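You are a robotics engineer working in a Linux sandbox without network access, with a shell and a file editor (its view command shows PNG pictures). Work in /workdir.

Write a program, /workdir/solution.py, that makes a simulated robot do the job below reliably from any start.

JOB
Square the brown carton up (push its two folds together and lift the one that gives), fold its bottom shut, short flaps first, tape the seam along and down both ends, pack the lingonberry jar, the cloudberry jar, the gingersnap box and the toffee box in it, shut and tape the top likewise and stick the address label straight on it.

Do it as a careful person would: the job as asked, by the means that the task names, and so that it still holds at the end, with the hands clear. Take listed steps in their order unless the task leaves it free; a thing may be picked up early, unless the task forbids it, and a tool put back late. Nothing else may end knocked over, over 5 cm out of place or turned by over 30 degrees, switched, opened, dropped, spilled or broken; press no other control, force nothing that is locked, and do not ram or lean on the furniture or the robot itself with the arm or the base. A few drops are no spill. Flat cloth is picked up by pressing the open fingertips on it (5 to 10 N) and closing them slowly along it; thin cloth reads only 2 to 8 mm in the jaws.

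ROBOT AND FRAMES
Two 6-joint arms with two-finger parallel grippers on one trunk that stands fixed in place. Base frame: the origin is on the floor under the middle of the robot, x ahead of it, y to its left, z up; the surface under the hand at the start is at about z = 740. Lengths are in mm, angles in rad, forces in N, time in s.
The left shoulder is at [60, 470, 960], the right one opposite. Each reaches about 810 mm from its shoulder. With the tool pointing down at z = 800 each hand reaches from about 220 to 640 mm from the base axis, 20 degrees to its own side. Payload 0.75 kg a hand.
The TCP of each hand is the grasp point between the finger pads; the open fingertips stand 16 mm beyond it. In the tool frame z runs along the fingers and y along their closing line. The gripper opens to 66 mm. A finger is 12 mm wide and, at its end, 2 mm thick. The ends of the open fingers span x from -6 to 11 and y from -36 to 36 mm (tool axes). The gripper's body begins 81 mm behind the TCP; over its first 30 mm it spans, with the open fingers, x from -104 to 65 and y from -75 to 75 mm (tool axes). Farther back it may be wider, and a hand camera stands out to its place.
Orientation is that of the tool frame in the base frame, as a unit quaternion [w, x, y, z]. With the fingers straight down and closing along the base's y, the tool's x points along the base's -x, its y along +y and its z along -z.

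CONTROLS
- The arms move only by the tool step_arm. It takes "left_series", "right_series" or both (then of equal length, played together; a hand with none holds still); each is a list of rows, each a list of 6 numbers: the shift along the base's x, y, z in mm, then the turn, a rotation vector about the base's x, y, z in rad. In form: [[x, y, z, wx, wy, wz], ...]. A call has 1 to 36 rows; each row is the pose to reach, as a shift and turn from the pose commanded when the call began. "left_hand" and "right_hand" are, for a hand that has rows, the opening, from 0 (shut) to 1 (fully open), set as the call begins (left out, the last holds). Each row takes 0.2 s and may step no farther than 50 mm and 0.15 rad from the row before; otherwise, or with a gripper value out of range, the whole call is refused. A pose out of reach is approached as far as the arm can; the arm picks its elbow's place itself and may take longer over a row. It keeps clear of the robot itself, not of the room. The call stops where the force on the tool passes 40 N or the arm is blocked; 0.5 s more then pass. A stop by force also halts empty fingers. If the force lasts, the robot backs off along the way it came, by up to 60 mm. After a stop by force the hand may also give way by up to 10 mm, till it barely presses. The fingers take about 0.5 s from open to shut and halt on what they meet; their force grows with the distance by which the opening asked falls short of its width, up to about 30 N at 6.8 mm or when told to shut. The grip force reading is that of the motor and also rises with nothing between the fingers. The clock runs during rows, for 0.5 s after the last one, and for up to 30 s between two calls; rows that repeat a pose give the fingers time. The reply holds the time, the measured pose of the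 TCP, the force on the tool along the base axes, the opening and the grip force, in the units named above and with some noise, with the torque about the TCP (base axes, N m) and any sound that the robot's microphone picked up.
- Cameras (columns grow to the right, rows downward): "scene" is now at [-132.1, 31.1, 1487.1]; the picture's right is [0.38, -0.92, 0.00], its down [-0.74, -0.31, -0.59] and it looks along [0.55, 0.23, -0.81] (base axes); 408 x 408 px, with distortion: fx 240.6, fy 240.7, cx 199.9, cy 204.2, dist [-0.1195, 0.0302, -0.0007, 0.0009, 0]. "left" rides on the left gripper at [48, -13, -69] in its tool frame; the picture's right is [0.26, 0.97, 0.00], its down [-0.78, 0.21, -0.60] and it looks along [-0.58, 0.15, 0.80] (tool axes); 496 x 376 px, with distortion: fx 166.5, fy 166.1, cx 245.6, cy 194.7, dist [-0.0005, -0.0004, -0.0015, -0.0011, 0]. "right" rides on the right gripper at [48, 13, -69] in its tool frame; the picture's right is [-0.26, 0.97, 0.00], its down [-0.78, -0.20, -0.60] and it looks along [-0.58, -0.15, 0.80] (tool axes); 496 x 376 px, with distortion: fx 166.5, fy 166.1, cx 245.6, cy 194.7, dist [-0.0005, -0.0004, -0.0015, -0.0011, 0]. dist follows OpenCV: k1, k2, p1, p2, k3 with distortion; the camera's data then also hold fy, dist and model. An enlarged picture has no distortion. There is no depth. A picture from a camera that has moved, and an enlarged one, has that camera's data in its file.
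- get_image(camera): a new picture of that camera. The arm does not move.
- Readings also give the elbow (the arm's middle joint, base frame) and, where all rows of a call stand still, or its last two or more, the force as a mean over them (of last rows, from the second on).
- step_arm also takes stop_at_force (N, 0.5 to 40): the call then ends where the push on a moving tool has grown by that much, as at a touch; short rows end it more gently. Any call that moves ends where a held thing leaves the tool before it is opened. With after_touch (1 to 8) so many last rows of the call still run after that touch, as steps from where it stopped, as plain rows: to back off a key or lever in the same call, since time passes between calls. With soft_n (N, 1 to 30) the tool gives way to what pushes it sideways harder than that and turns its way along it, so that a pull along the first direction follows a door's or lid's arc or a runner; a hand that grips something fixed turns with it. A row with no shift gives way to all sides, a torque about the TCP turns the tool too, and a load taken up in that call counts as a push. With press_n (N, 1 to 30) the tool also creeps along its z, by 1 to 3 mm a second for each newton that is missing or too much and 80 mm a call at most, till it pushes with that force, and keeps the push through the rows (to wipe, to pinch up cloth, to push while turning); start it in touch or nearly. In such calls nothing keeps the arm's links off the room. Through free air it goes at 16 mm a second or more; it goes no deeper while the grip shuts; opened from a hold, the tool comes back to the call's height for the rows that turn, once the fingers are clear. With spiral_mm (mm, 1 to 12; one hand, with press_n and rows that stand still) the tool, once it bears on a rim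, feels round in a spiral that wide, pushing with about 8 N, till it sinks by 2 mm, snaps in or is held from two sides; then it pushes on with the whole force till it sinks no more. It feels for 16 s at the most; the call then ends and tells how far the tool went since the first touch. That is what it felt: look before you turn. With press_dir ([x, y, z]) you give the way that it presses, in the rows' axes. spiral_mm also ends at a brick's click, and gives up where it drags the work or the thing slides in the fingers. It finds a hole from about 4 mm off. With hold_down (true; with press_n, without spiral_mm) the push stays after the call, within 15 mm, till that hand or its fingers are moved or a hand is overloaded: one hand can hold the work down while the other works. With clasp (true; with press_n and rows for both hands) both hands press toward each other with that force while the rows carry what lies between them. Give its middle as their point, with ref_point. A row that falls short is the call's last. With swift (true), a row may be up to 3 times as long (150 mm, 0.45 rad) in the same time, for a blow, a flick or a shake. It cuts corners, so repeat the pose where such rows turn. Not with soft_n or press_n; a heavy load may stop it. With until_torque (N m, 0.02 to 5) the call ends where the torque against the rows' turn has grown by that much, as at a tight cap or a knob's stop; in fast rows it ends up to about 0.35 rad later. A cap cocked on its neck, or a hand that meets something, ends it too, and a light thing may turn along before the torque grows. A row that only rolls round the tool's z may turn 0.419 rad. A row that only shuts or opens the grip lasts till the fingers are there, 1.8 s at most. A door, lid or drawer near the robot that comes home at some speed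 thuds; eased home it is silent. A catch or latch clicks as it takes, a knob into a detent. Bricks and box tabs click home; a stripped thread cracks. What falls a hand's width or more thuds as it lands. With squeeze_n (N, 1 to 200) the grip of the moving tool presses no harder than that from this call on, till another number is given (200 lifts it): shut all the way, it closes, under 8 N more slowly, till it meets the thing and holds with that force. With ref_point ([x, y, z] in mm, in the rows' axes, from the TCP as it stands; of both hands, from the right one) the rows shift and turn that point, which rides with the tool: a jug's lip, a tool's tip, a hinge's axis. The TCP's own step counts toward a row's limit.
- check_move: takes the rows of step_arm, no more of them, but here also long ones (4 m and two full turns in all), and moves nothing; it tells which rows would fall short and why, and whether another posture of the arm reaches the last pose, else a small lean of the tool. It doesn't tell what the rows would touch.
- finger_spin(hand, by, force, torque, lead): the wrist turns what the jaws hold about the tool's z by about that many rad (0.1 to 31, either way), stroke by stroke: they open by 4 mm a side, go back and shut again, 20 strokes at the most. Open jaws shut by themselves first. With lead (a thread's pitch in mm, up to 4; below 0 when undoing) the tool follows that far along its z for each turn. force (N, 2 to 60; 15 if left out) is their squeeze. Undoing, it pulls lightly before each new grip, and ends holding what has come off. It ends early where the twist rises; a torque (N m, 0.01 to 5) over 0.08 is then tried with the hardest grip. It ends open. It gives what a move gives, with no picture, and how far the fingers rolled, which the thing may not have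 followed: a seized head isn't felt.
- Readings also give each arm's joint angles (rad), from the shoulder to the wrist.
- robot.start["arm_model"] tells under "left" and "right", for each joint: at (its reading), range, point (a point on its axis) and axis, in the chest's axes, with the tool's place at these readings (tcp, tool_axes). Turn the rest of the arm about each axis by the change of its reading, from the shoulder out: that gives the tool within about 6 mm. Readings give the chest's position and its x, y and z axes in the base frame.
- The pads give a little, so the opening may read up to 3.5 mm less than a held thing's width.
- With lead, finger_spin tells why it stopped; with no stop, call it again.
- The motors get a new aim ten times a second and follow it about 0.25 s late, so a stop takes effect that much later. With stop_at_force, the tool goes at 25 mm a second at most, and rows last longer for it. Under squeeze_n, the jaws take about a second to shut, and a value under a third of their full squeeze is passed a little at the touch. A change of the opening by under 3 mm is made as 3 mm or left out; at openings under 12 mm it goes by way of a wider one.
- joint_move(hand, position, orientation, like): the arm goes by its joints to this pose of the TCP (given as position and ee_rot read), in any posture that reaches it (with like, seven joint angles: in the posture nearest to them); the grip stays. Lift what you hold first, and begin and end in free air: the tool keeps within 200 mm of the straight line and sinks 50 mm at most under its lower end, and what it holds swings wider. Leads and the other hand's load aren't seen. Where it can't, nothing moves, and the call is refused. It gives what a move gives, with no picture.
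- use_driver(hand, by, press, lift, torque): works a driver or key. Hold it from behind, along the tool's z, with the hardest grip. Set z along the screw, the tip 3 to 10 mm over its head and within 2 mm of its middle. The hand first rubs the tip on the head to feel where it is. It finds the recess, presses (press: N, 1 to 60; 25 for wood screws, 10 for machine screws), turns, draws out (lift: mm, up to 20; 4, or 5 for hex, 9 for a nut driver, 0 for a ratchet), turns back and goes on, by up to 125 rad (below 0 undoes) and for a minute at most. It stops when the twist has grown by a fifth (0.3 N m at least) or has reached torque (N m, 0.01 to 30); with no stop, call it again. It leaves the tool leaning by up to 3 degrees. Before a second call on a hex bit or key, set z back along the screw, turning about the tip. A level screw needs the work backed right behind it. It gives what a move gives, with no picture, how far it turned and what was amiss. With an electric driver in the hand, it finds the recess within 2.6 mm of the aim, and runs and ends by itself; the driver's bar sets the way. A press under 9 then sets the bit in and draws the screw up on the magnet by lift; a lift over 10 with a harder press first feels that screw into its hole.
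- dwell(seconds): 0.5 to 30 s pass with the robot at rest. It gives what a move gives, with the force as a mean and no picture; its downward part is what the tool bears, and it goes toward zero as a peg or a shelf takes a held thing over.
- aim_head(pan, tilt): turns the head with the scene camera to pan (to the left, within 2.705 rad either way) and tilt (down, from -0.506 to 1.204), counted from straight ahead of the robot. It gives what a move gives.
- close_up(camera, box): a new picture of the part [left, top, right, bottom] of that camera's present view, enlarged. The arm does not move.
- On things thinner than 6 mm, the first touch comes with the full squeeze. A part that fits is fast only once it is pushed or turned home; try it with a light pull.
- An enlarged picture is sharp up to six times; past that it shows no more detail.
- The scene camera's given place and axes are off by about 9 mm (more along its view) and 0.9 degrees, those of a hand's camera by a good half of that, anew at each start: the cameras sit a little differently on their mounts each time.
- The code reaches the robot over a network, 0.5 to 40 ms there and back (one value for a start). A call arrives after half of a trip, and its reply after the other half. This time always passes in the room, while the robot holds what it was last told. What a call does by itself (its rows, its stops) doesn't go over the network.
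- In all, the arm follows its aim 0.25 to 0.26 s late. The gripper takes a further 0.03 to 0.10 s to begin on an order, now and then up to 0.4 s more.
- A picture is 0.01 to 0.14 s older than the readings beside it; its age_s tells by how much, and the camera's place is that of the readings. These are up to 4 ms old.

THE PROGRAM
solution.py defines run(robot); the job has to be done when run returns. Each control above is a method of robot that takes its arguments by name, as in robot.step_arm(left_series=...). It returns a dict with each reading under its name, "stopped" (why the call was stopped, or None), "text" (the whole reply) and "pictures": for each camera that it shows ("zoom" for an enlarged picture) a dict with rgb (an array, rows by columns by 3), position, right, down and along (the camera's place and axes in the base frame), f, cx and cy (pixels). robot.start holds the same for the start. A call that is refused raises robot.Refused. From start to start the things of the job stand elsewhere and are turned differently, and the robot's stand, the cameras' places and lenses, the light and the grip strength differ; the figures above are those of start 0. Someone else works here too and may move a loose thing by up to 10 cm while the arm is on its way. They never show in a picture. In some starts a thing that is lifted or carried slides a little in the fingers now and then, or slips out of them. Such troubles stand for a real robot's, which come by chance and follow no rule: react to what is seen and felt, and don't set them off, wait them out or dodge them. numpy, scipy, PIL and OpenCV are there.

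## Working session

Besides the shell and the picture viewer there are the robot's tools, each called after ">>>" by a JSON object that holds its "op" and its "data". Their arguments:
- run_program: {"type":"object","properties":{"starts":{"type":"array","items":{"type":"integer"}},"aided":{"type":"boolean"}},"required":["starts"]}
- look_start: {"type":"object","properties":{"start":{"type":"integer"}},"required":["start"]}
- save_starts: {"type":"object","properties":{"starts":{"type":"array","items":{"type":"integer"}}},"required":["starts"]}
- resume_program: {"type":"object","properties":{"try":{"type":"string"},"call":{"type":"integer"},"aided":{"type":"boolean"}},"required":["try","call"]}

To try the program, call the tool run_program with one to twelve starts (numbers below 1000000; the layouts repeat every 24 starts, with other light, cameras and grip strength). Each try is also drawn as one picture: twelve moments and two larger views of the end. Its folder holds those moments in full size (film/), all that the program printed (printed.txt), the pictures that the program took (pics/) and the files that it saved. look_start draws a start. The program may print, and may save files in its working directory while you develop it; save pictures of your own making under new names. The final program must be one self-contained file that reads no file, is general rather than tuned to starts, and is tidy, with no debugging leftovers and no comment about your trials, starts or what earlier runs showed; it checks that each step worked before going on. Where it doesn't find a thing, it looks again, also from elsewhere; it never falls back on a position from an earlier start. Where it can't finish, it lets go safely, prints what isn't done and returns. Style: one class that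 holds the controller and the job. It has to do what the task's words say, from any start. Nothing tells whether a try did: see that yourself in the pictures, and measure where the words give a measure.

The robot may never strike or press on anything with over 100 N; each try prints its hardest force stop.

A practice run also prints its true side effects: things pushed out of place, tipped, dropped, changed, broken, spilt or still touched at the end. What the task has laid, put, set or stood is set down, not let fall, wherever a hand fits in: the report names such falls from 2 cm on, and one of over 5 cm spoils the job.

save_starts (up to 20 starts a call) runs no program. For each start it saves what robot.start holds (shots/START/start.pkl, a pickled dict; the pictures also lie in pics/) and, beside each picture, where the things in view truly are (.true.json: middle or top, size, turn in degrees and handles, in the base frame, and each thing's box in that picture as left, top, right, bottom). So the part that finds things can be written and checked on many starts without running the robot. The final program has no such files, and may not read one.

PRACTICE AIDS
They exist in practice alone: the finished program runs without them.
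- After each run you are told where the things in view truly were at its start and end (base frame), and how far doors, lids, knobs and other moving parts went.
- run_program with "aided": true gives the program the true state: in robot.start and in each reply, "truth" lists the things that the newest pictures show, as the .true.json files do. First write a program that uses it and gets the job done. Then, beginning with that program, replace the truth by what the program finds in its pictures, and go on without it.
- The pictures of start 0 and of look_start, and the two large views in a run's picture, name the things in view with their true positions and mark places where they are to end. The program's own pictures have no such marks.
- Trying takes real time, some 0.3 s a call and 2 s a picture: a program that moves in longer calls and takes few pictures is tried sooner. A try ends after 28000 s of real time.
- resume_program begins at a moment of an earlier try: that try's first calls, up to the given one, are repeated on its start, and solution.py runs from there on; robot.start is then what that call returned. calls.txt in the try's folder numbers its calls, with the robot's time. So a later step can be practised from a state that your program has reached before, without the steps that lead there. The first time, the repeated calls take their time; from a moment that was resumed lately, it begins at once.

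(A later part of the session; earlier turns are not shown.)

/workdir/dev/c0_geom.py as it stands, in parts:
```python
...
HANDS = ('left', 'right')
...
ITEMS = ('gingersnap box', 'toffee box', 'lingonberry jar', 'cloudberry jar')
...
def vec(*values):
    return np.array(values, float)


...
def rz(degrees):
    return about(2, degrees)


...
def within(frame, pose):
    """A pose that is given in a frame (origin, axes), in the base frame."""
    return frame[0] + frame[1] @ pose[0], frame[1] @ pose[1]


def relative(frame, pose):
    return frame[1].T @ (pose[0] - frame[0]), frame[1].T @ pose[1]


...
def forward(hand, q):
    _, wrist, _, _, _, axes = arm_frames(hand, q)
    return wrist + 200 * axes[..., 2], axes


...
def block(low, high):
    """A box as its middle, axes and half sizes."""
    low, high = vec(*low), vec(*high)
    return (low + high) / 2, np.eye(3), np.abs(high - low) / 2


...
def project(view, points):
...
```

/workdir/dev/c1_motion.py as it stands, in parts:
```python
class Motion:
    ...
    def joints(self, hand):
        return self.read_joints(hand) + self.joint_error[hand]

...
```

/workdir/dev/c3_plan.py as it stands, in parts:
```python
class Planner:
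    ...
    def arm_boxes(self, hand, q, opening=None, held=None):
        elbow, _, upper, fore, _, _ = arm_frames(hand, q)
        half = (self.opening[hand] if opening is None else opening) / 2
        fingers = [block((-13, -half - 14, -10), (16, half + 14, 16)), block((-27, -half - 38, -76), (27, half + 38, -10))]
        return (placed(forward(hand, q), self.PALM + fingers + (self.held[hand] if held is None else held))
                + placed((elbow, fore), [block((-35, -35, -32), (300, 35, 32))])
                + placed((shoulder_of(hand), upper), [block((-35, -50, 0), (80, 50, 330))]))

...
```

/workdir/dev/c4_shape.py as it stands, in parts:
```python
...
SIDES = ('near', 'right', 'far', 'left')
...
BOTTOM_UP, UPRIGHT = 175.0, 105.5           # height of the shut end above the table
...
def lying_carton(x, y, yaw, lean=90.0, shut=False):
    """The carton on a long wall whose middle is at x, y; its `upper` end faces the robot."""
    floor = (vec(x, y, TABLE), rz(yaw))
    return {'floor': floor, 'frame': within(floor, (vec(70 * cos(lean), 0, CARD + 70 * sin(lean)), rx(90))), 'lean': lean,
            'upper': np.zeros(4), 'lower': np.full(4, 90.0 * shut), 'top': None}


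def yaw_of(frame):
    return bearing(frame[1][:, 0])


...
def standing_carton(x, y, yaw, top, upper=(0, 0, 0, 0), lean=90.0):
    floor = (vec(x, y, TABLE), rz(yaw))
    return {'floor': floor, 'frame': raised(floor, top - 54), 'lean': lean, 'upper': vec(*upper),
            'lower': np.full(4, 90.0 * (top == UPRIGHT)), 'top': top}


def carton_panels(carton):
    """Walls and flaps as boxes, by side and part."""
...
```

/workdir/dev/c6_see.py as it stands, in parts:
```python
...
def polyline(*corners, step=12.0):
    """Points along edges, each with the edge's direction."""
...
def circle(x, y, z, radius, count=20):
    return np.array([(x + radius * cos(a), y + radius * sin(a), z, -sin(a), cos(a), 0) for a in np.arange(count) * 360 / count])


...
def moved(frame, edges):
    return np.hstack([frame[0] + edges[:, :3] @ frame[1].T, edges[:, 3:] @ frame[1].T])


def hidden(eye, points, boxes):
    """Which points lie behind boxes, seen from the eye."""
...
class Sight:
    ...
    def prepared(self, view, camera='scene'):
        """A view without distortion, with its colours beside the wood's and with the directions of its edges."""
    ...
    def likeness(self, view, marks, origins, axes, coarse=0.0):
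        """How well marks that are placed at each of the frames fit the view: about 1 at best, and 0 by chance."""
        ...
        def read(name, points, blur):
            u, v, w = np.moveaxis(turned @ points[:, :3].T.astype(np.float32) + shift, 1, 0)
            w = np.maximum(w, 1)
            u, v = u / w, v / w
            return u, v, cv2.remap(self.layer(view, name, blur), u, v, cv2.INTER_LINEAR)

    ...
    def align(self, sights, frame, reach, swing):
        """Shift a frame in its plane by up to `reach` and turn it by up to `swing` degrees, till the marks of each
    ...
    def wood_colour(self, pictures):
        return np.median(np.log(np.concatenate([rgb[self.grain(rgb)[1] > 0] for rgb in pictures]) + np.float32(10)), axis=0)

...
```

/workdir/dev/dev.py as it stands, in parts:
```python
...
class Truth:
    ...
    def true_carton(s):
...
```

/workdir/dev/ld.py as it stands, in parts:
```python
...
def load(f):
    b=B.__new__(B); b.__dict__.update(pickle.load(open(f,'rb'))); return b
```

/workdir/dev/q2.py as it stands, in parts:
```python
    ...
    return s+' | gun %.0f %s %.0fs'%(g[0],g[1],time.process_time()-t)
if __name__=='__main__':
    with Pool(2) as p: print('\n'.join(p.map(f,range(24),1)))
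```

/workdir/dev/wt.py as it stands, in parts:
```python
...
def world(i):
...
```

```bash
cd /workdir/dev; cat c6_see.py; sed -n '/def get_ready/,$p' c2_cal.py
```

```text
# Colours as logarithms beside the table's wood: lightness, red over green and green over blue, and how far they may stray.
HUES = {'card': ((-0.12, -0.01, -0.03), (0.35, 0.06, 0.12)), 'blue': ((-0.35, -0.58, -0.74), (0.5, 0.22, 0.25)),
        'green': ((-0.25, -0.5, -0.12), (0.5, 0.15, 0.2)), 'gold': ((-0.15, 0.03, 0.57), (0.6, 0.1, 0.25), (0.2, -0.17, 0.2), (0.3, 0.08, 0.25)),
        'white': ((0.58, -0.24, -0.32), (0.3, 0.12, 0.18)), 'dark': ((-0.35, -0.28, -0.39), (0.35, 0.1, 0.14)),
        'tape': ((-0.38, 0.18, 0.42), (0.45, 0.1, 0.22))}
# The height of each thing's frame above the table, and the turns in which it is sought.
THINGS = {'carton': (0, -90, 50), 'gun': (GUN_HEIGHT, 0, 60), 'label': (75, -90, 50), 'leaflet': (0, -90, 40), 'tub': (0, 0, 30),
          **{name: (8 + SIZES[name][2] / 2, 0, 90 * ('box' in name)) for name in ITEMS}, 'board': (4, 0, 90)}
BULK = {'gun': GUN, 'label': [block((-60, -35, -75), (60, 85, 0)), block((-38, -57, -2), (38, 0, 0))],
        'leaflet': placed((np.zeros(3), rx(-15)), [block((-215, 0, 0), (215, 20, 280))]),
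        'tub': [block((-135, -85, 0), (135, 85, 85))], 'board': [block((-110, -85, -4), (110, 85, 4))]}


def polyline(*corners, step=12.0):
    """Points along edges, each with the edge's direction."""
    lines = []
    for a, b in zip(np.array(corners, float), np.array(corners[1:], float)):
        count = math.ceil(np.linalg.norm(b - a) / step)
        lines += [np.r_[a + (b - a) * (k + 0.5) / count, unit(b - a)] for k in range(count)]
    return np.array(lines)


def rectangle(x0, y0, x1, y1, z, step=12.0):
    return polyline((x0, y0, z), (x1, y0, z), (x1, y1, z), (x0, y1, z), (x0, y0, z), step=step)


def circle(x, y, z, radius, count=20):
    return np.array([(x + radius * cos(a), y + radius * sin(a), z, -sin(a), cos(a), 0) for a in np.arange(count) * 360 / count])


def box_edges(box, step):
    middle, axes, (x, y, z) = box
    edges = np.concatenate([rectangle(-x, -y, x, y, -z, step), rectangle(-x, -y, x, y, z, step)]
                           + [polyline((u, v, -z), (u, v, z), step=step) for u in (-x, x) for v in (-y, y)])
    return moved((middle, axes), edges)


def moved(frame, edges):
    return np.hstack([frame[0] + edges[:, :3] @ frame[1].T, edges[:, 3:] @ frame[1].T])


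def hidden(eye, points, boxes):
    """Which points lie behind boxes, seen from the eye."""
    behind = np.zeros(len(points), bool)
    for middle, axes, half in boxes:
        start, way = (eye - middle) @ axes, (points - eye) @ axes + 1e-9
        a, b = (-half - start) / way, (half - start) / way
        enter, leave = np.minimum(a, b).max(axis=1), np.minimum(np.maximum(a, b).min(axis=1), 1)
        behind |= (leave - np.maximum(enter, 0)) * np.linalg.norm(way, axis=1) > 1.0
    return behind


def marks_of(name):
    """How a thing looks from above, in its own frame: its edges, and spots by their hue."""
    if 'jar' in name:
        return circle(0, 0, 33, 21.7), {'gold': np.r_[circle(0, 0, 33, 16, 8), circle(0, 0, 33, 6, 3)]}
    if 'box' in name:
        x, y, z = SIZES[name] / 2
        return (np.r_[rectangle(-x, -y, x, y, z, 9), rectangle(-0.84 * x, -0.72 * y, 0.84 * x, 0.72 * y, z, 16)],
                {'blue' if 'ginger' in name else 'green': rectangle(-0.92 * x, -0.86 * y, 0.92 * x, 0.86 * y, z, 14)})
    if name == 'board':
        return rectangle(-110, -85, 110, 85, 4, 16), {'dark': rectangle(-103, -78, 103, 78, 4, 30)}
    if name == 'label':
        return (np.r_[rectangle(-38, -57, 38, 57, 0), polyline((-60, -30, 0), (-60, 85, 0), (60, 85, 0), (60, -30, 0), step=18)],
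                {'white': rectangle(-34, -53, 34, 53, 0, 30), 'dark': polyline((-50, -25, 0), (-50, 72, 0), (50, 72, 0), (50, -25, 0), step=25)})
    if name == 'gun':
        return (np.r_[circle(40, 8.5, 25, 54), circle(40, 8.5, 26, 35), polyline((-150, -29, 15), (-20, -29, 15)), polyline((-150, -7, 15), (-20, -7, 15))],
                {'tape': circle(40, 8.5, 25, 45, 10), 'blue': np.r_[circle(40, 8.5, 26, 24, 6), polyline((-150, -18, 18), (-20, -18, 18), step=15)]})
    if name == 'leaflet':
        back = rx(75)
        return (moved((np.zeros(3), back), polyline((-210, 120, 0), (-210, 0, 0), (210, 0, 0), (210, 120, 0), step=20)),
                {'white': moved((np.zeros(3), back), polyline((-190, 110, 0), (-190, 22, 0), (190, 22, 0), (190, 110, 0), step=30))})
    if name == 'tub':
        return rectangle(-130, -80, 130, 80, 66, 20), {'white': polyline((120, 80, 40), (-130, 80, 40), (-130, -70, 40), step=25)}
    slots = [polyline((x, s * 55, 12), (x, s * 120, 12), step=9) for x in (37.5, 42.5) for s in (1, -1)]
    return (np.concatenate([polyline((40, 119, 12), (-98, 119, 7), (-98, -119, 7), (40, -119, 12), (238, -119, 12), (238, 119, 12), (40, 119, 12), step=16), *slots]),
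            {'card': np.r_[rectangle(-85, -105, 225, 105, 10, 60), rectangle(-30, -25, 170, 25, 10, 70)]})


class Sight:
    MAP_ORIGIN, MAP_STEP, MAP_SIZE = vec(900, 720, TABLE), 1.5, (510, 1120)

    # ----------------------------------------------------------------- sight

    def prepared(self, view, camera='scene'):
        """A view without distortion, with its colours beside the wood's and with the directions of its edges."""
        rgb = view['rgb']
        if 'dist' in view:
            matrix = np.array([[view['f'], 0, view['cx']], [0, view['fy'], view['cy']], [0, 0, 1]])
            rgb = cv2.undistort(rgb, matrix, np.array(view['dist'], float))
        colours = ((np.log(rgb + np.float32(10)) - self.wood[camera]) @ np.array([[1 / 3, 1, 0], [1 / 3, -1, 1], [1 / 3, 0, -1]])).astype(np.float32)
        smooth = cv2.GaussianBlur(colours, (0, 0), 0.9)
        gx, gy = (cv2.Sobel(smooth, -1, *order) * np.float32((1, 1.6, 1)) / 8 for order in ((1, 0), (0, 1)))
        xx, yy, xy = (gx * gx).sum(axis=2), (gy * gy).sum(axis=2), (gx * gy).sum(axis=2)
        edges = np.dstack([yy - xx, -2 * xy]) / (cv2.GaussianBlur(xx + yy, (0, 0), 2) + 0.02**2)[..., None]
        return {**{k: v for k, v in view.items() if k != 'dist'}, 'rgb': rgb, 'colours': smooth, 'edges': edges / 2, 'layers': {}}

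    @staticmethod
    def layer(view, name, blur):
        """The view's edges, or its likeness to a hue, blurred by so many pixels."""
        blur = 1.4 ** round(math.log(max(blur, 0.5), 1.4))
        if (name, blur) not in view['layers']:
            if name == 'edges':
                plain = view['edges'] * math.hypot(1, blur / 1.3)
            else:
                plain = np.max([np.exp(-0.5 * (((view['colours'] - middle) / spread)**2).sum(axis=2))
                                for middle, spread in np.reshape(np.float32(HUES[name]), (-1, 2, 3))], axis=0)
            view['layers'][name, blur] = cv2.GaussianBlur(plain, (0, 0), blur)
        return view['layers'][name, blur]

    def likeness(self, view, marks, origins, axes, coarse=0.0):
        """How well marks that are placed at each of the frames fit the view: about 1 at best, and 0 by chance."""
        camera = np.array([view['f'] * view['right'] + view['cx'] * view['along'],
                           view.get('fy', view['f']) * view['down'] + view['cy'] * view['along'], view['along']])
        turned, shift = (camera @ axes).astype(np.float32), ((origins - view['position']) @ camera.T).astype(np.float32)[..., None]
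        blur = 0.45 * coarse * view['f'] / np.median(shift[:, 2])

        def read(name, points, blur):
            u, v, w = np.moveaxis(turned @ points[:, :3].T.astype(np.float32) + shift, 1, 0)
            w = np.maximum(w, 1)
            u, v = u / w, v / w
            return u, v, cv2.remap(self.layer(view, name, blur), u, v, cv2.INTER_LINEAR)

        edges, spots = marks
        u, v, seen = read('edges', edges, blur)
        du, dv, dw = np.moveaxis(turned @ edges[:, 3:].T.astype(np.float32), 1, 0)
        du, dv = du - u * dw, dv - v * dw
        score = np.clip((seen[..., 0] * (du * du - dv * dv) + seen[..., 1] * 2 * du * dv) / (du * du + dv * dv + 1e-6), -0.2, 1).mean(axis=1)
        if not spots:
            return score
        return 0.5 * score + 0.5 * np.mean([read(hue, points, blur / 3)[2].mean(axis=1) for hue, points in spots.items()], axis=0)

    def align(self, sights, frame, reach, swing):
        """Shift a frame in its plane by up to `reach` and turn it by up to `swing` degrees, till the marks of each
        (view, marks) fit best: the score and the frame."""
        radius = max(np.linalg.norm(marks[0][:, :2], axis=1).max() for _, marks in sights)
        step = min(np.clip(radius / 9, 6, 16), max(np.max(reach) / 8, 3))
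        steps = vec(step, step, math.degrees(step / radius) * (swing > 0))
        limits = np.r_[np.broadcast_to(reach, 2), swing]
        moves = np.stack(np.meshgrid(*[np.linspace(-m, m, 1 + 2 * math.ceil(m / max(s, 1e-6))) for m, s in zip(limits, steps)]), -1).reshape(-1, 3)
        around = np.array(list(itertools.product((-1, 0, 1), repeat=3)))
        for keep in (150, 60, 25, 10, 4, 2, 1):
            scores = np.concatenate([np.mean([self.likeness(view, marks, frame[0] + part[:, :2] @ frame[1][:, :2].T, frame[1] @ rz(part[:, 2]), steps[0])
                                              for view, marks in sights], axis=0) for part in np.array_split(moves, 1 + len(moves) // 4000)])
            best = np.argsort(-scores)[:keep]
            score, move = scores[best[0]], moves[best[0]]
            steps = steps / 2
            moves = np.unique((moves[best, None] + around * steps).reshape(-1, 3).round(3), axis=0)
        return float(score), within(frame, (vec(*move[:2], 0), rz(move[2])))

    def map_grid(self):
        v, u = np.mgrid[:self.MAP_SIZE[0], :self.MAP_SIZE[1]]
        return self.MAP_ORIGIN - self.MAP_STEP * np.dstack([v, u, 0 * u])

    @staticmethod
    def mosaic(views, grid):
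        rgb = np.zeros(grid.shape, np.uint8)
        for view in views:
            part = resample(view, grid)
            seen = cv2.erode(part.max(axis=2), np.ones((5, 5), np.uint8)) > 0
            rgb[seen] = part[seen]
        return rgb

    def chart(self, views):
        """Pictures that were taken from one place, put together as the view of a camera that looks straight down."""
        eye = views[0]['position']
        row, column, height = (self.MAP_ORIGIN - eye) / self.MAP_STEP
        return {'rgb': self.mosaic(views, self.map_grid()), 'position': eye, 'right': vec(0, -1, 0), 'down': vec(-1, 0, 0),
                'along': -UP, 'f': -height, 'cx': column, 'cy': row}

    def wood_colour(self, pictures):
        return np.median(np.log(np.concatenate([rgb[self.grain(rgb)[1] > 0] for rgb in pictures]) + np.float32(10)), axis=0)

    def zoom(self, point, width):
        """An enlarged picture from the head, of so many mm round a point."""
        view = self.corrected('scene', self.overview)
        half = width / 2 * view['f'] / np.linalg.norm(point - view['position'])
        u, v = np.clip(project(view, point)[0], half + 1, view['rgb'].shape[0] - 1 - half)
        return self.enlarged('scene', (u - half, v - half, u + half, v + half))

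    def table_pictures(self):
        return [self.zoom(vec(440, y, TABLE), width) for y, width in ((-100, 1500), (-450, 560), (370, 540), (-40, 500))]

    def locate(self, view, name):
        """The score and frame of a thing, wherever it is on the table; a jar isn't sought where the other one stands."""
        height, yaw, swing = THINGS[name]
        if name == ITEMS[3] and ITEMS[2] in self.things:
            u, v = project(view, self.things[ITEMS[2]][0] + 33 * UP)[0].astype(int)
            view = {**view, 'colours': cv2.circle(view['colours'].copy(), (u, v), 25, (0, 0, 0), -1), 'layers': {}}
        middle, reach = vec(500, -130), (730, 300) if yaw else (300, 730)
        if name in ITEMS[2:] + ('board',) and self.things.keys() & ITEMS:
            middle, reach = np.mean([self.things[n][0][:2] for n in self.things.keys() & ITEMS], axis=0), 30 if name == 'board' else 230
        return self.align([(view, marks_of(name))], (vec(*middle, TABLE + height), rz(yaw)), reach, swing)

    def find_table_edge(self, view):
        """Nothing may be set down nearer than where the wood begins, if that is in sight."""
        wooden = (np.abs(view['colours'][:, 200:800, 1:]) < (0.1, 0.15)).all(axis=2).mean(axis=1) > 0.3
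        edge = self.MAP_ORIGIN[0] - self.MAP_STEP * np.flatnonzero(np.convolve(wooden, np.ones(21), 'same') > 10.5)[-1]
        self.world['gap'] = [block((0, -900, 0), (edge, 900, TABLE + 2))] if edge > 235 else []

    def set_thing(self, name, frame):
        self.things[name] = frame
        if name == 'carton':
            self.set_carton(lying_carton(*frame[0][:2], yaw_of(frame), 2.0))
        else:
            self.world[name] = item_boxes(name, frame) if name in ITEMS else placed(frame, BULK[name])

    def survey(self, pictures):
        """Find everything on the table; gives the names of what wasn't found."""
        view = self.chart([self.corrected('scene', p) for p in pictures])
        self.wood.setdefault('scene', self.wood_colour([view['rgb'][150:430, 150:900]]))
        view, missing = self.prepared(view), []
        self.find_table_edge(view)
        for name in THINGS:
            score, frame = self.locate(view, name)
            self.note(name, score, frame)
            if score > (0.2 if name == 'board' else 0.4):
                self.set_thing(name, frame)
            else:
                missing.append(name)
        return missing
    def get_ready(self):
        self.park(*HANDS)
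        self.call('aim_head', pan=0.0, tilt=0.85)
        self.overview = self.picture('scene')
        pictures = self.table_pictures()
        if 'carton' in self.survey(pictures):
            raise Failed('the flat carton is not to be seen')
        self.calibrate(pictures)
        self.park(*HANDS)
        self.things.clear()
        print('missing', self.survey(self.table_pictures()))
```

```bash
cd /workdir/dev; ls ../runs/0[678]*/d*_carton.pkl | wc -l; ls ../runs/0[678]*/d*_*.pkl | sed 's/.*_//' | sort | uniq -c | xargs; cat mont.py; python3 mont.py ../runs/078_start133 5 300 's*carton.png'; cat /tmp/bash_jobs.1000/ad738de3d7b7/stdout
```

```text
263
263 carton.pkl 1 clasp.pkl 1 down.pkl 1 first.pkl 23 grasp.pkl 25 gun.pkl 17 held.pkl 11 items.pkl 32 over.pkl 1 rolled.pkl 1 second.pkl 8 set.pkl 26 up.pkl 11 upright.pkl
import sys,glob
from PIL import Image, ImageDraw
# usage: mont.py run cols size ids...
run=sorted(glob.glob('/workdir/runs/*'))[-1] if sys.argv[1]=='L' else glob.glob('/workdir/runs/%s_*'%sys.argv[1].zfill(3))[0] if '/' not in sys.argv[1] else sys.argv[1]
cols=int(sys.argv[2]); size=int(sys.argv[3])
fs=[]
for a in sys.argv[4:]:
    if a=='all': fs+=[f for f in sorted(glob.glob(run+'/pics/*.png')) if '/000_' not in f]
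    elif a=='film': fs+=sorted(glob.glob(run+'/film/*.png'))
    elif '-' in a and '*' not in a:
        lo,hi=map(int,a.split('-')); fs+=[f for f in sorted(glob.glob(run+'/pics/*.png')) if lo<=int(f.split('/')[-1].split('_')[0])<=hi]
    elif a.isdigit(): fs+=sorted(glob.glob(run+'/pics/%03d_*.png'%int(a)))
    else: fs+=sorted(glob.glob(run+'/'+a))
ims=[Image.open(f).convert('RGB') for f in fs]
ims=[i.resize((size,int(i.height*size/i.width)),Image.LANCZOS) for i in ims]
rows=(len(ims)+cols-1)//cols
hs=[max(i.height for i in ims[r*cols:(r+1)*cols]) for r in range(rows)]
W=Image.new('RGB',(size*min(cols,len(ims)),sum(hs)))
for k,(i,f) in enumerate(zip(ims,fs)):
    ImageDraw.Draw(i).text((3,3),f.split('/')[-1][:-4],fill=(0,255,0))
    W.paste(i,(size*(k%cols),sum(hs[:k//cols])))
W.save('/workdir/pics/m.png'); print(W.size,len(ims))
(1500, 1500) 22
```

View /workdir/pics/m.png

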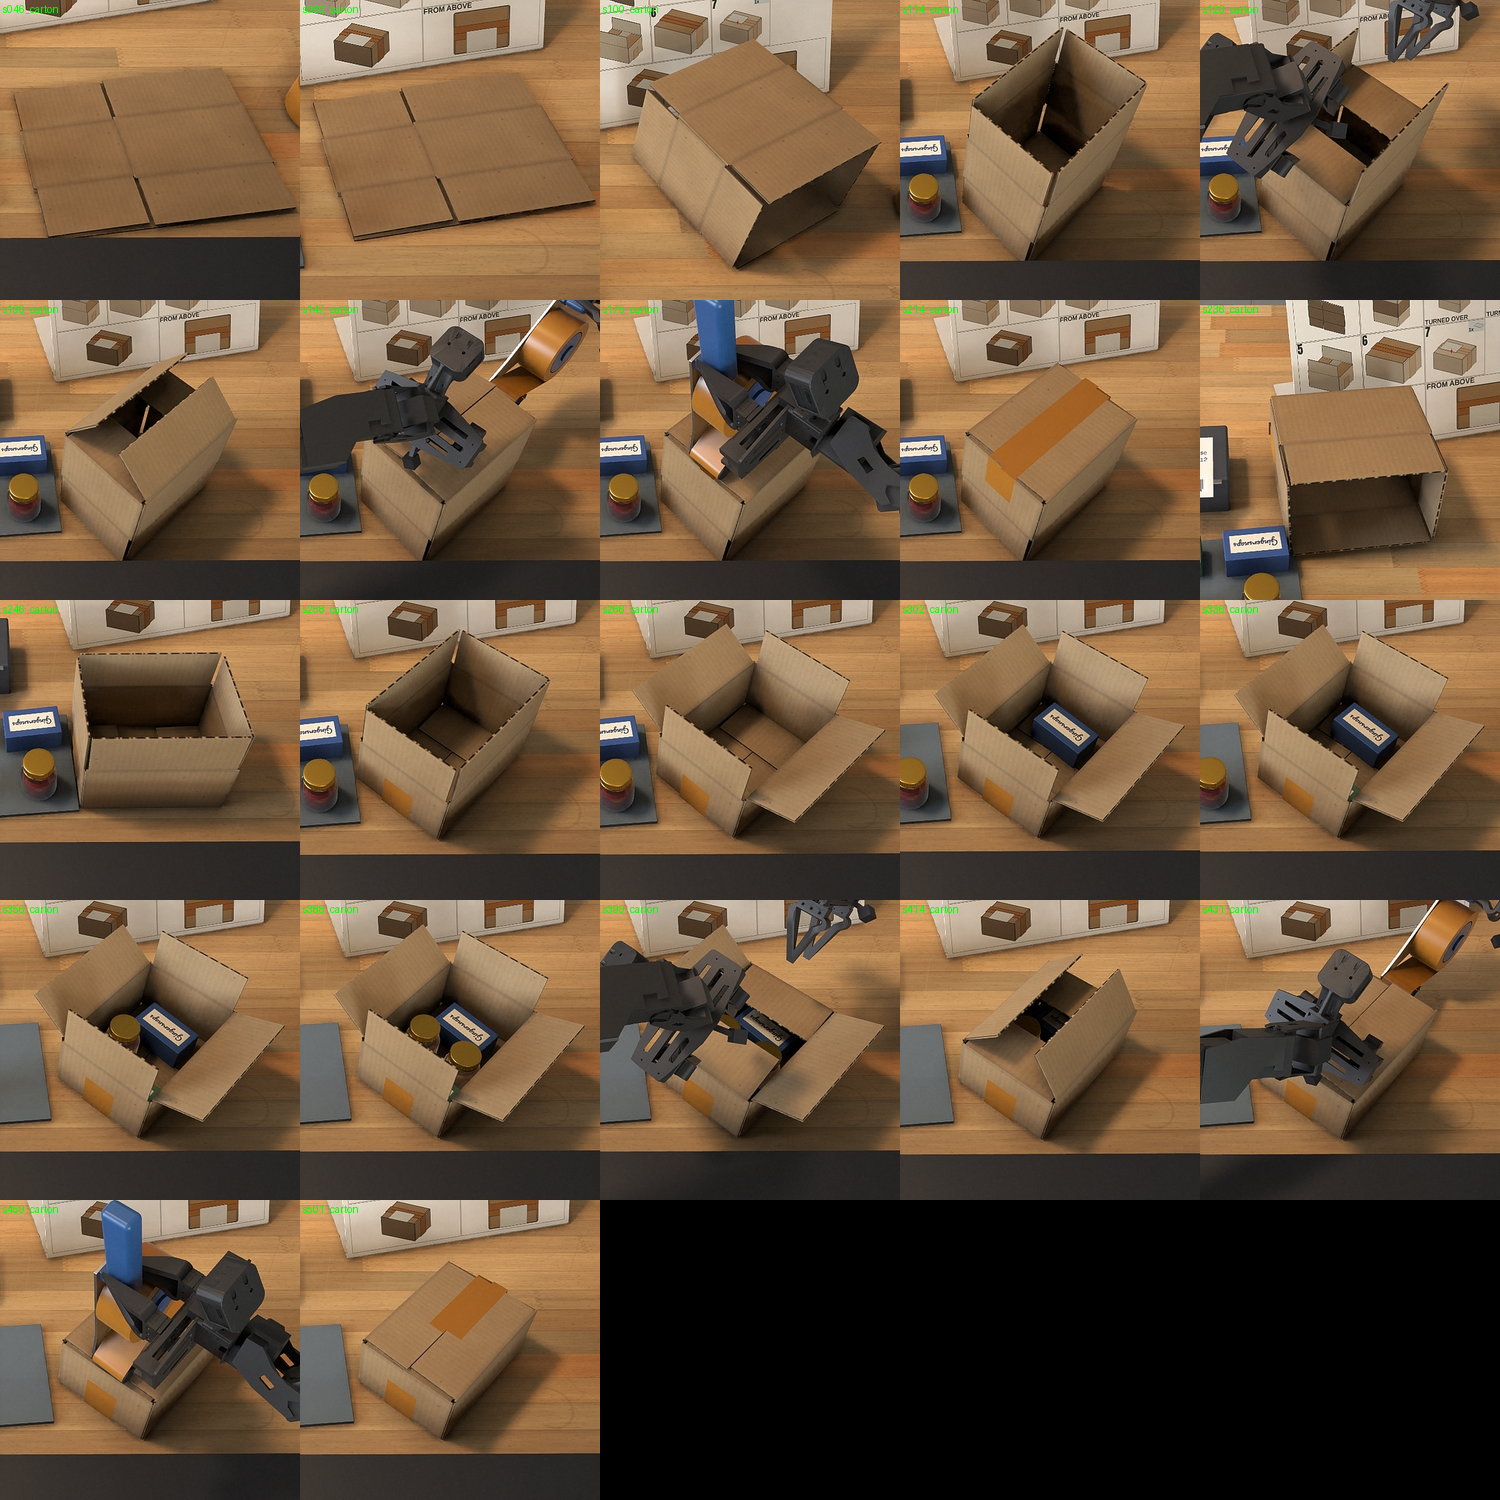

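```bash
cd /workdir/dev; cat /tmp/bash_jobs.1000/ad738de3d7b7/stdout; grep -n "self.wood" c2_cal.py; cat > ds.py <<'EOF'
"""datasets"""
from wt import *
import os
ns={}; exec(open('dev.py').read(),globals())
def records(tag,since=66):
    for f in sorted(glob.glob('/workdir/runs/*/d*_%s.pkl'%tag)):
        if int(f.split('/')[-2][:3])>=since: yield f
def rec(f):
    d=pickle.load(open(f,'rb')); b=type('X',(Truth,Off),{})(); b.truth=d['truth']; b.fresh=d['fresh']; b.wood=d.get('wood') or {}; b.things=dict(d.get('things',{})); b.world=dict(d['world']); b.held=d.get('held') or {h:[] for h in HANDS}
    b.grasp=d['grasp']; b.opening=d['open']; b.aim=d['q']; b.joints=lambda h:d['q'][h]; b.width=lambda h:d['open'][h]; b.pose=lambda h:forward(h,d['q'][h]); b.d=d; b.name=f.split('/')[-2][:3]+'/'+f.split('/')[-2][-3:]+'/'+f.split('/')[-1][1:4]
    if 'scene' not in b.wood: b.wood['scene']=b.wood_colour([d['view']['rgb']])
    return b
def draw(view,edges,colour=(0,255,0),rgb=None):
    rgb=view['rgb'].copy() if rgb is None else rgb
    for u,v in project(view,edges[:,:3]): cv2.circle(rgb,(int(round(u)),int(round(v))),1,colour,-1)
    return rgb
def sheet(ims,cols=4,size=380,names=None):
    ims=[cv2.resize(i,(size,int(size*i.shape[0]/i.shape[1]))) for i in ims]; h=max(i.shape[0] for i in ims); W=np.zeros((h*math.ceil(len(ims)/cols),size*cols,3),np.uint8)
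    for k,i in enumerate(ims):
        if names: cv2.putText(i,names[k],(3,14),0,0.45,(255,255,0),1)
        W[h*(k//cols):h*(k//cols)+i.shape[0],size*(k%cols):size*(k%cols+1)]=i
    cv2.imwrite('/workdir/pics/m.png',W[...,::-1])
EOF
python3 - <<'EOF'
from ds import *
import collections
C=collections.Counter(); 
for f in records('carton'):
    b=rec(f); c=b.true_carton(); C[(c['top'],'flat' if c['lean']<12 else 'part' if c['lean']<74 else 'sq',c['lower'][0],'wood' in b.d and bool(b.d['wood']),b.d['prior'] is not None and 'floor' in b.d['prior'])]+=1
print(C)
EOF
```

```text
136:        self.wood.update({h: self.wood_colour([p['rgb'] for p in taken[h]]) for h in HANDS})
Counter({(175.0, 'sq', np.float64(0.0), True, True): 94, (None, 'flat', np.float64(0.0), True, True): 58, (None, 'sq', np.float64(0.0), True, True): 28, (105.5, 'sq', np.float64(90.0), False, True): 16, (105.5, 'sq', np.float64(90.0), True, True): 12, (175.0, 'sq', np.float64(0.0), False, True): 6, (None, 'flat', np.float64(0.0), False, True): 3, (None, 'sq', np.float64(90.0), False, True): 2, (None, 'sq', np.float64(0.0), False, True): 1, (None, 'part', np.float64(0.0), False, True): 1, (None, 'sq', np.float64(90.0), True, True): 1, (None, 'part', np.float64(0.0), True, True): 1})
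```

```bash
cd /workdir/dev; cat /tmp/bash_jobs.1000/ad738de3d7b7/stdout /tmp/bash_jobs.1000/ad738de3d7b7/stderr; kill -- -$(cat /tmp/bash_jobs.1000/ad738de3d7b7/pid); cat > c7_fit.py <<'EOF'

def changed(carton, floor=None, **parts):
    """The carton at another place, with another lean or with other flap angles."""
    floor, new = floor or carton['floor'], {**carton, **parts}
    place = (*floor[0][:2], yaw_of(floor))
    remade = lying_carton(*place, new['lean']) if new['top'] is None else standing_carton(*place, new['top'], lean=new['lean'])
    return {**new, 'floor': remade['floor'], 'frame': remade['frame']}


def carton_edges(carton, eye, boxes=(), only=None):
    """The carton's edges that can be seen from the eye past the boxes, or those of one upper flap."""
    panels, edges, screens = carton_panels(carton), [], list(boxes)
    for (side, part), (middle, axes, (x, _, z)) in panels.items():
        screens.append((middle, axes, vec(x - 1, 0.6, z - 1.5)))
        way, angle = (1, 0) if part == 'wall' else (1 if part == 'upper' else -1, carton[part][SIDES.index(side)])
        if only not in (None, (side, part)):
            continue
        if part == 'wall':
            own = [polyline((x + 2.5, -0.5, -z), (x + 2.5, -0.5, z), step=7)]
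            own += [polyline((-x, -0.5, w * (z + 1.5)), (x, -0.5, w * (z + 1.5)), step=8)
                    for w, end in ((1, 'upper'), (-1, 'lower')) if abs(carton[end][SIDES.index(side)]) > 20]
        elif abs(angle - 90) < 6 and (part == 'lower' or min(carton['upper']) > 80):
            continue
        else:
            own = [polyline((-x, 0, way * z), (x, 0, way * z), step=7)] + [polyline((u, 0, -z), (u, 0, z), step=10) for u in (-x, x)]
        edges.append(moved((middle, axes), np.concatenate(own)))
    edges = np.concatenate(edges or [np.zeros((0, 6))])
    return edges[~hidden(eye, edges[:, :3], screens)]


class Fit:
    def screens(self, *without):
        """What may hide something from the head: the robot and the things on the table."""
        arms = [(m, r, half + 6) for h in HANDS for m, r, half in self.arm_boxes(h, self.joints(h))]
        return (arms + [block((-300, -900, 0), (186, 900, 775))]
                + [b for name in (*ITEMS, 'gun', 'label') if name not in without for b in self.world.get(name, ())])

    def edge_fit(self, view, edges, coarse=0.0):
        """The sum of the edges' likenesses, less what some of it would be by chance."""
        if not len(edges):
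            return 0.0
        return len(edges) * (self.likeness(view, (edges, {}), np.zeros((1, 3)), np.eye(3)[None], coarse)[0] - 0.15)

    def fit_carton(self, view, carton, reach, swing, screens):
        """Bring a guess of the carton to agree with a view: the score and the carton."""
        eye, guess = view['position'], carton

        def shifted(carton, reach, swing):
            back = relative(carton['floor'], (np.zeros(3), np.eye(3)))
            score, floor = self.align([(view, (moved(back, carton_edges(carton, eye, screens)), {}))], carton['floor'], reach, swing)
            return score, changed(carton, floor)

        def leaned(carton, leans):
            return max((changed(carton, lean=a) for a in leans), key=lambda c: self.edge_fit(view, carton_edges(c, eye, screens), leans[1] - leans[0]))

        def flapped(carton, k, angles, coarse):
            def fit(c):
                odd = abs(c['upper'][k] - guess['upper'][k])
                return self.edge_fit(view, carton_edges(c, eye, screens, (SIDES[k], 'upper')), coarse) - min(odd / 12, 3)
            return max(({**carton, 'upper': np.where(np.arange(4) == k, a, carton['upper'])} for a in angles), key=fit)

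        score, carton = shifted(carton, reach, swing)
        for step in (4.0, 2.0, 1.0):
            carton = leaned(carton, carton['lean'] + step * np.arange(-3, 4))
            for k in (0, 2, 1, 3):
                angles = np.r_[guess['upper'][k], -88:112:5] if step == 4 else carton['upper'][k] + step * np.arange(-3, 4)
                carton = flapped(carton, k, angles, step)
            score, carton = shifted(carton, 1.5 * step, 0.6 * step)
        return score, carton
EOF
cat > t1.py <<'EOF'
from ds import *
from multiprocessing import Pool
import time
def f(fn):
    b=rec(fn); c=b.true_carton(); p=b.d['prior']
    if c['lean']<12: return None
    rng=np.random.default_rng(len(fn)+int(fn[-14:-11])); v=b.prepared(b.d['view'])
    up=np.array([min((-58,0,48,90),key=lambda a:abs(a-x)) for x in c['upper']],float)
    g=changed({**c,'upper':up,'lean':88. if c['lean']>74 else c['lean']+5},within(c['floor'],(vec(*rng.uniform(-25,25,2),0),rz(rng.uniform(-8,8)))))
    t=time.process_time(); s,e=b.fit_carton(v,g,45,14,b.screens()); r=relative(c['floor'],e['floor'])
    return b.name,c['top'],s,*r[0][:2],yaw_of(r),e['lean']-c['lean'],e['upper']-c['upper'],c['upper'],time.process_time()-t,draw(v,carton_edges(e,v['position'],b.screens()))
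if __name__=='__main__':
    F=list(records('carton',72))[::int(sys.argv[1])]
    with Pool(2) as p: R=[r for r in p.map(f,F) if r]
    for top in (None,BOTTOM_UP,UPRIGHT):
        A=np.array([r[2:7] for r in R if r[1]==top]); print(top,len(A),'median',np.median(A,0).round(2).tolist(),'mad',np.median(np.abs(A-np.median(A,0)),0).round(2).tolist())
    bad=[r for r in R if max(abs(r[3]),abs(r[4]))>5 or abs(r[5])>2 or abs(r[6])>4 or np.abs(r[7]).max()>12]
    for r in bad[:24]: print(r[0],r[1],'%.2f'%r[2],np.array(r[3:7]),r[7].round(),r[8].round())
    print(len(bad),'of',len(R),'cpu',np.mean([r[9] for r in R])); sheet([r[-1] for r in bad[:12]],names=[r[0] for r in bad])
EOF
time OMP_NUM_THREADS=1 python3 t1.py 2
```

```text
None 17 median [0.54, 3.62, 2.1, 0.53, 1.5] mad [0.04, 1.94, 0.84, 0.32, 1.3]
175.0 46 median [0.52, 0.45, 2.42, -0.73, 0.8] mad [0.07, 1.44, 1.55, 0.72, 1.35]
105.5 14 median [0.52, 2.32, 2.07, 0.3, -1.2] mad [0.03, 0.65, 0.74, 0.28, 0.6]
072/125/402 105.5 0.45 [ 1.6  1.6  1.5 -1.7] [-19.   0.  32. -15.] [-6. 78. -4. 73.]
073/125/403 105.5 0.46 [ 1.9  1.4  0.9 -1.7] [-17.  -1.   1.  -6.] [-6. 78. -4. 74.]
075/125/393 105.5 0.54 [ 2.4  3.6  0.6 -0.6] [ -2. -46.   3.   2.] [-56.  78. -56.  76.]
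075/125/429 105.5 0.53 [ 2.3  1.5 -0.2 -1.6] [   2.  -58.   -1. -107.] [83. 90. 87. 89.]
075/125/494 105.5 0.52 [-0.2  1.5  0.2 -1.6] [ -72.  -58.  -27. -108.] [90. 90. 90. 90.]
077/132/117 175.0 0.52 [-1.  -0.3 -2.   2. ] [-2.  0.  2. -1.] [ 0.  0. -1.  1.]
077/132/167 175.0 0.50 [ -0.4 -12.3   2.7  -4.6] [-3.  1. -6. -3.] [ 3. 89. -2. 92.]
077/134/137 175.0 0.60 [ 1.6  6.  -1.1  0.8] [-2.  3.  1.  5.] [ 2. 91. -1. 92.]
077/137/096 None 0.50 [ 5.4  2.7 -0.  -5.9] [ 1. -1.  0.  0.] [0. 0. 0. 0.]
078/132/100 None 0.55 [-3.3 -2.5  0.3 -5.8] [-1.  0.  2.  0.] [0. 0. 0. 0.]
078/132/142 175.0 0.61 [-1.6 -3.6 -0.7 -0.9] [  -2.    4.    2. -105.] [47. 92. 47. 92.]
078/132/188 175.0 0.40 [  1.4 -10.7  -3.8  -0.9] [  4. -65. -28.  -3.] [90. 92. 90. 93.]
078/133/130 175.0 0.58 [ 0.7  1.7  0.3 -0.2] [  -2.   -3.   53. -118.] [49. 92. 39. 90.]
078/133/175 175.0 0.59 [ 0.6 -1.2 -1.1  0.8] [  -5.   -2.   -6. -118.] [90. 92. 90. 90.]
078/133/236 None 0.49 [-5.6  1.3  1.1  0.8] [-21.  -3.  -6.  -1.] [ 1. -0.  1.  1.]
078/133/399 105.5 0.42 [ 2.4  9.6  3.8 -4.8] [ 51. -49.  -2.   2.] [-64.  90. -56.  77.]
078/133/431 105.5 0.63 [ 8.1  1.9  0.2 -4.8] [  -4.  -49.  -27. -121.] [89. 90. 90. 90.]
078/133/501 105.5 0.45 [-0.6  1.4  0.3  0.2] [  -2.  -51.  -68. -118.] [90. 90. 90. 90.]
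078/134/111 175.0 0.46 [ 2.9  6.9 -1.8  3.4] [-2.  0.  2. -0.] [1. 0. 0. 1.]
078/135/139 None 0.54 [ 6.3  2.7  0.5 -5.5] [ 0. -2.  2.  0.] [0. 0. 0. 0.]
078/135/185 175.0 0.55 [-0.8  1.1 -0.1  0.6] [-114.    2.   -3. -103.] [86. 93. 86. 90.]
078/137/118 175.0 0.42 [ 3.   0.5 -2.   2.4] [-1.  2. -2.  0.] [0. 0. 1. 0.]
078/137/162 175.0 0.49 [-1.1  3.5  0.   0.8] [  -3.    1.  -17. -100.] [30. 90. 60. 92.]
081/132/101 None 0.49 [11.3 -6.5 -0.9  5.3] [67.  5.  0. -2.] [0. 0. 0. 0.]
45 of 77 cpu 0.7897303755974027
real	0m34.033s
user	1m2.639s
sys	0m1.188s
```

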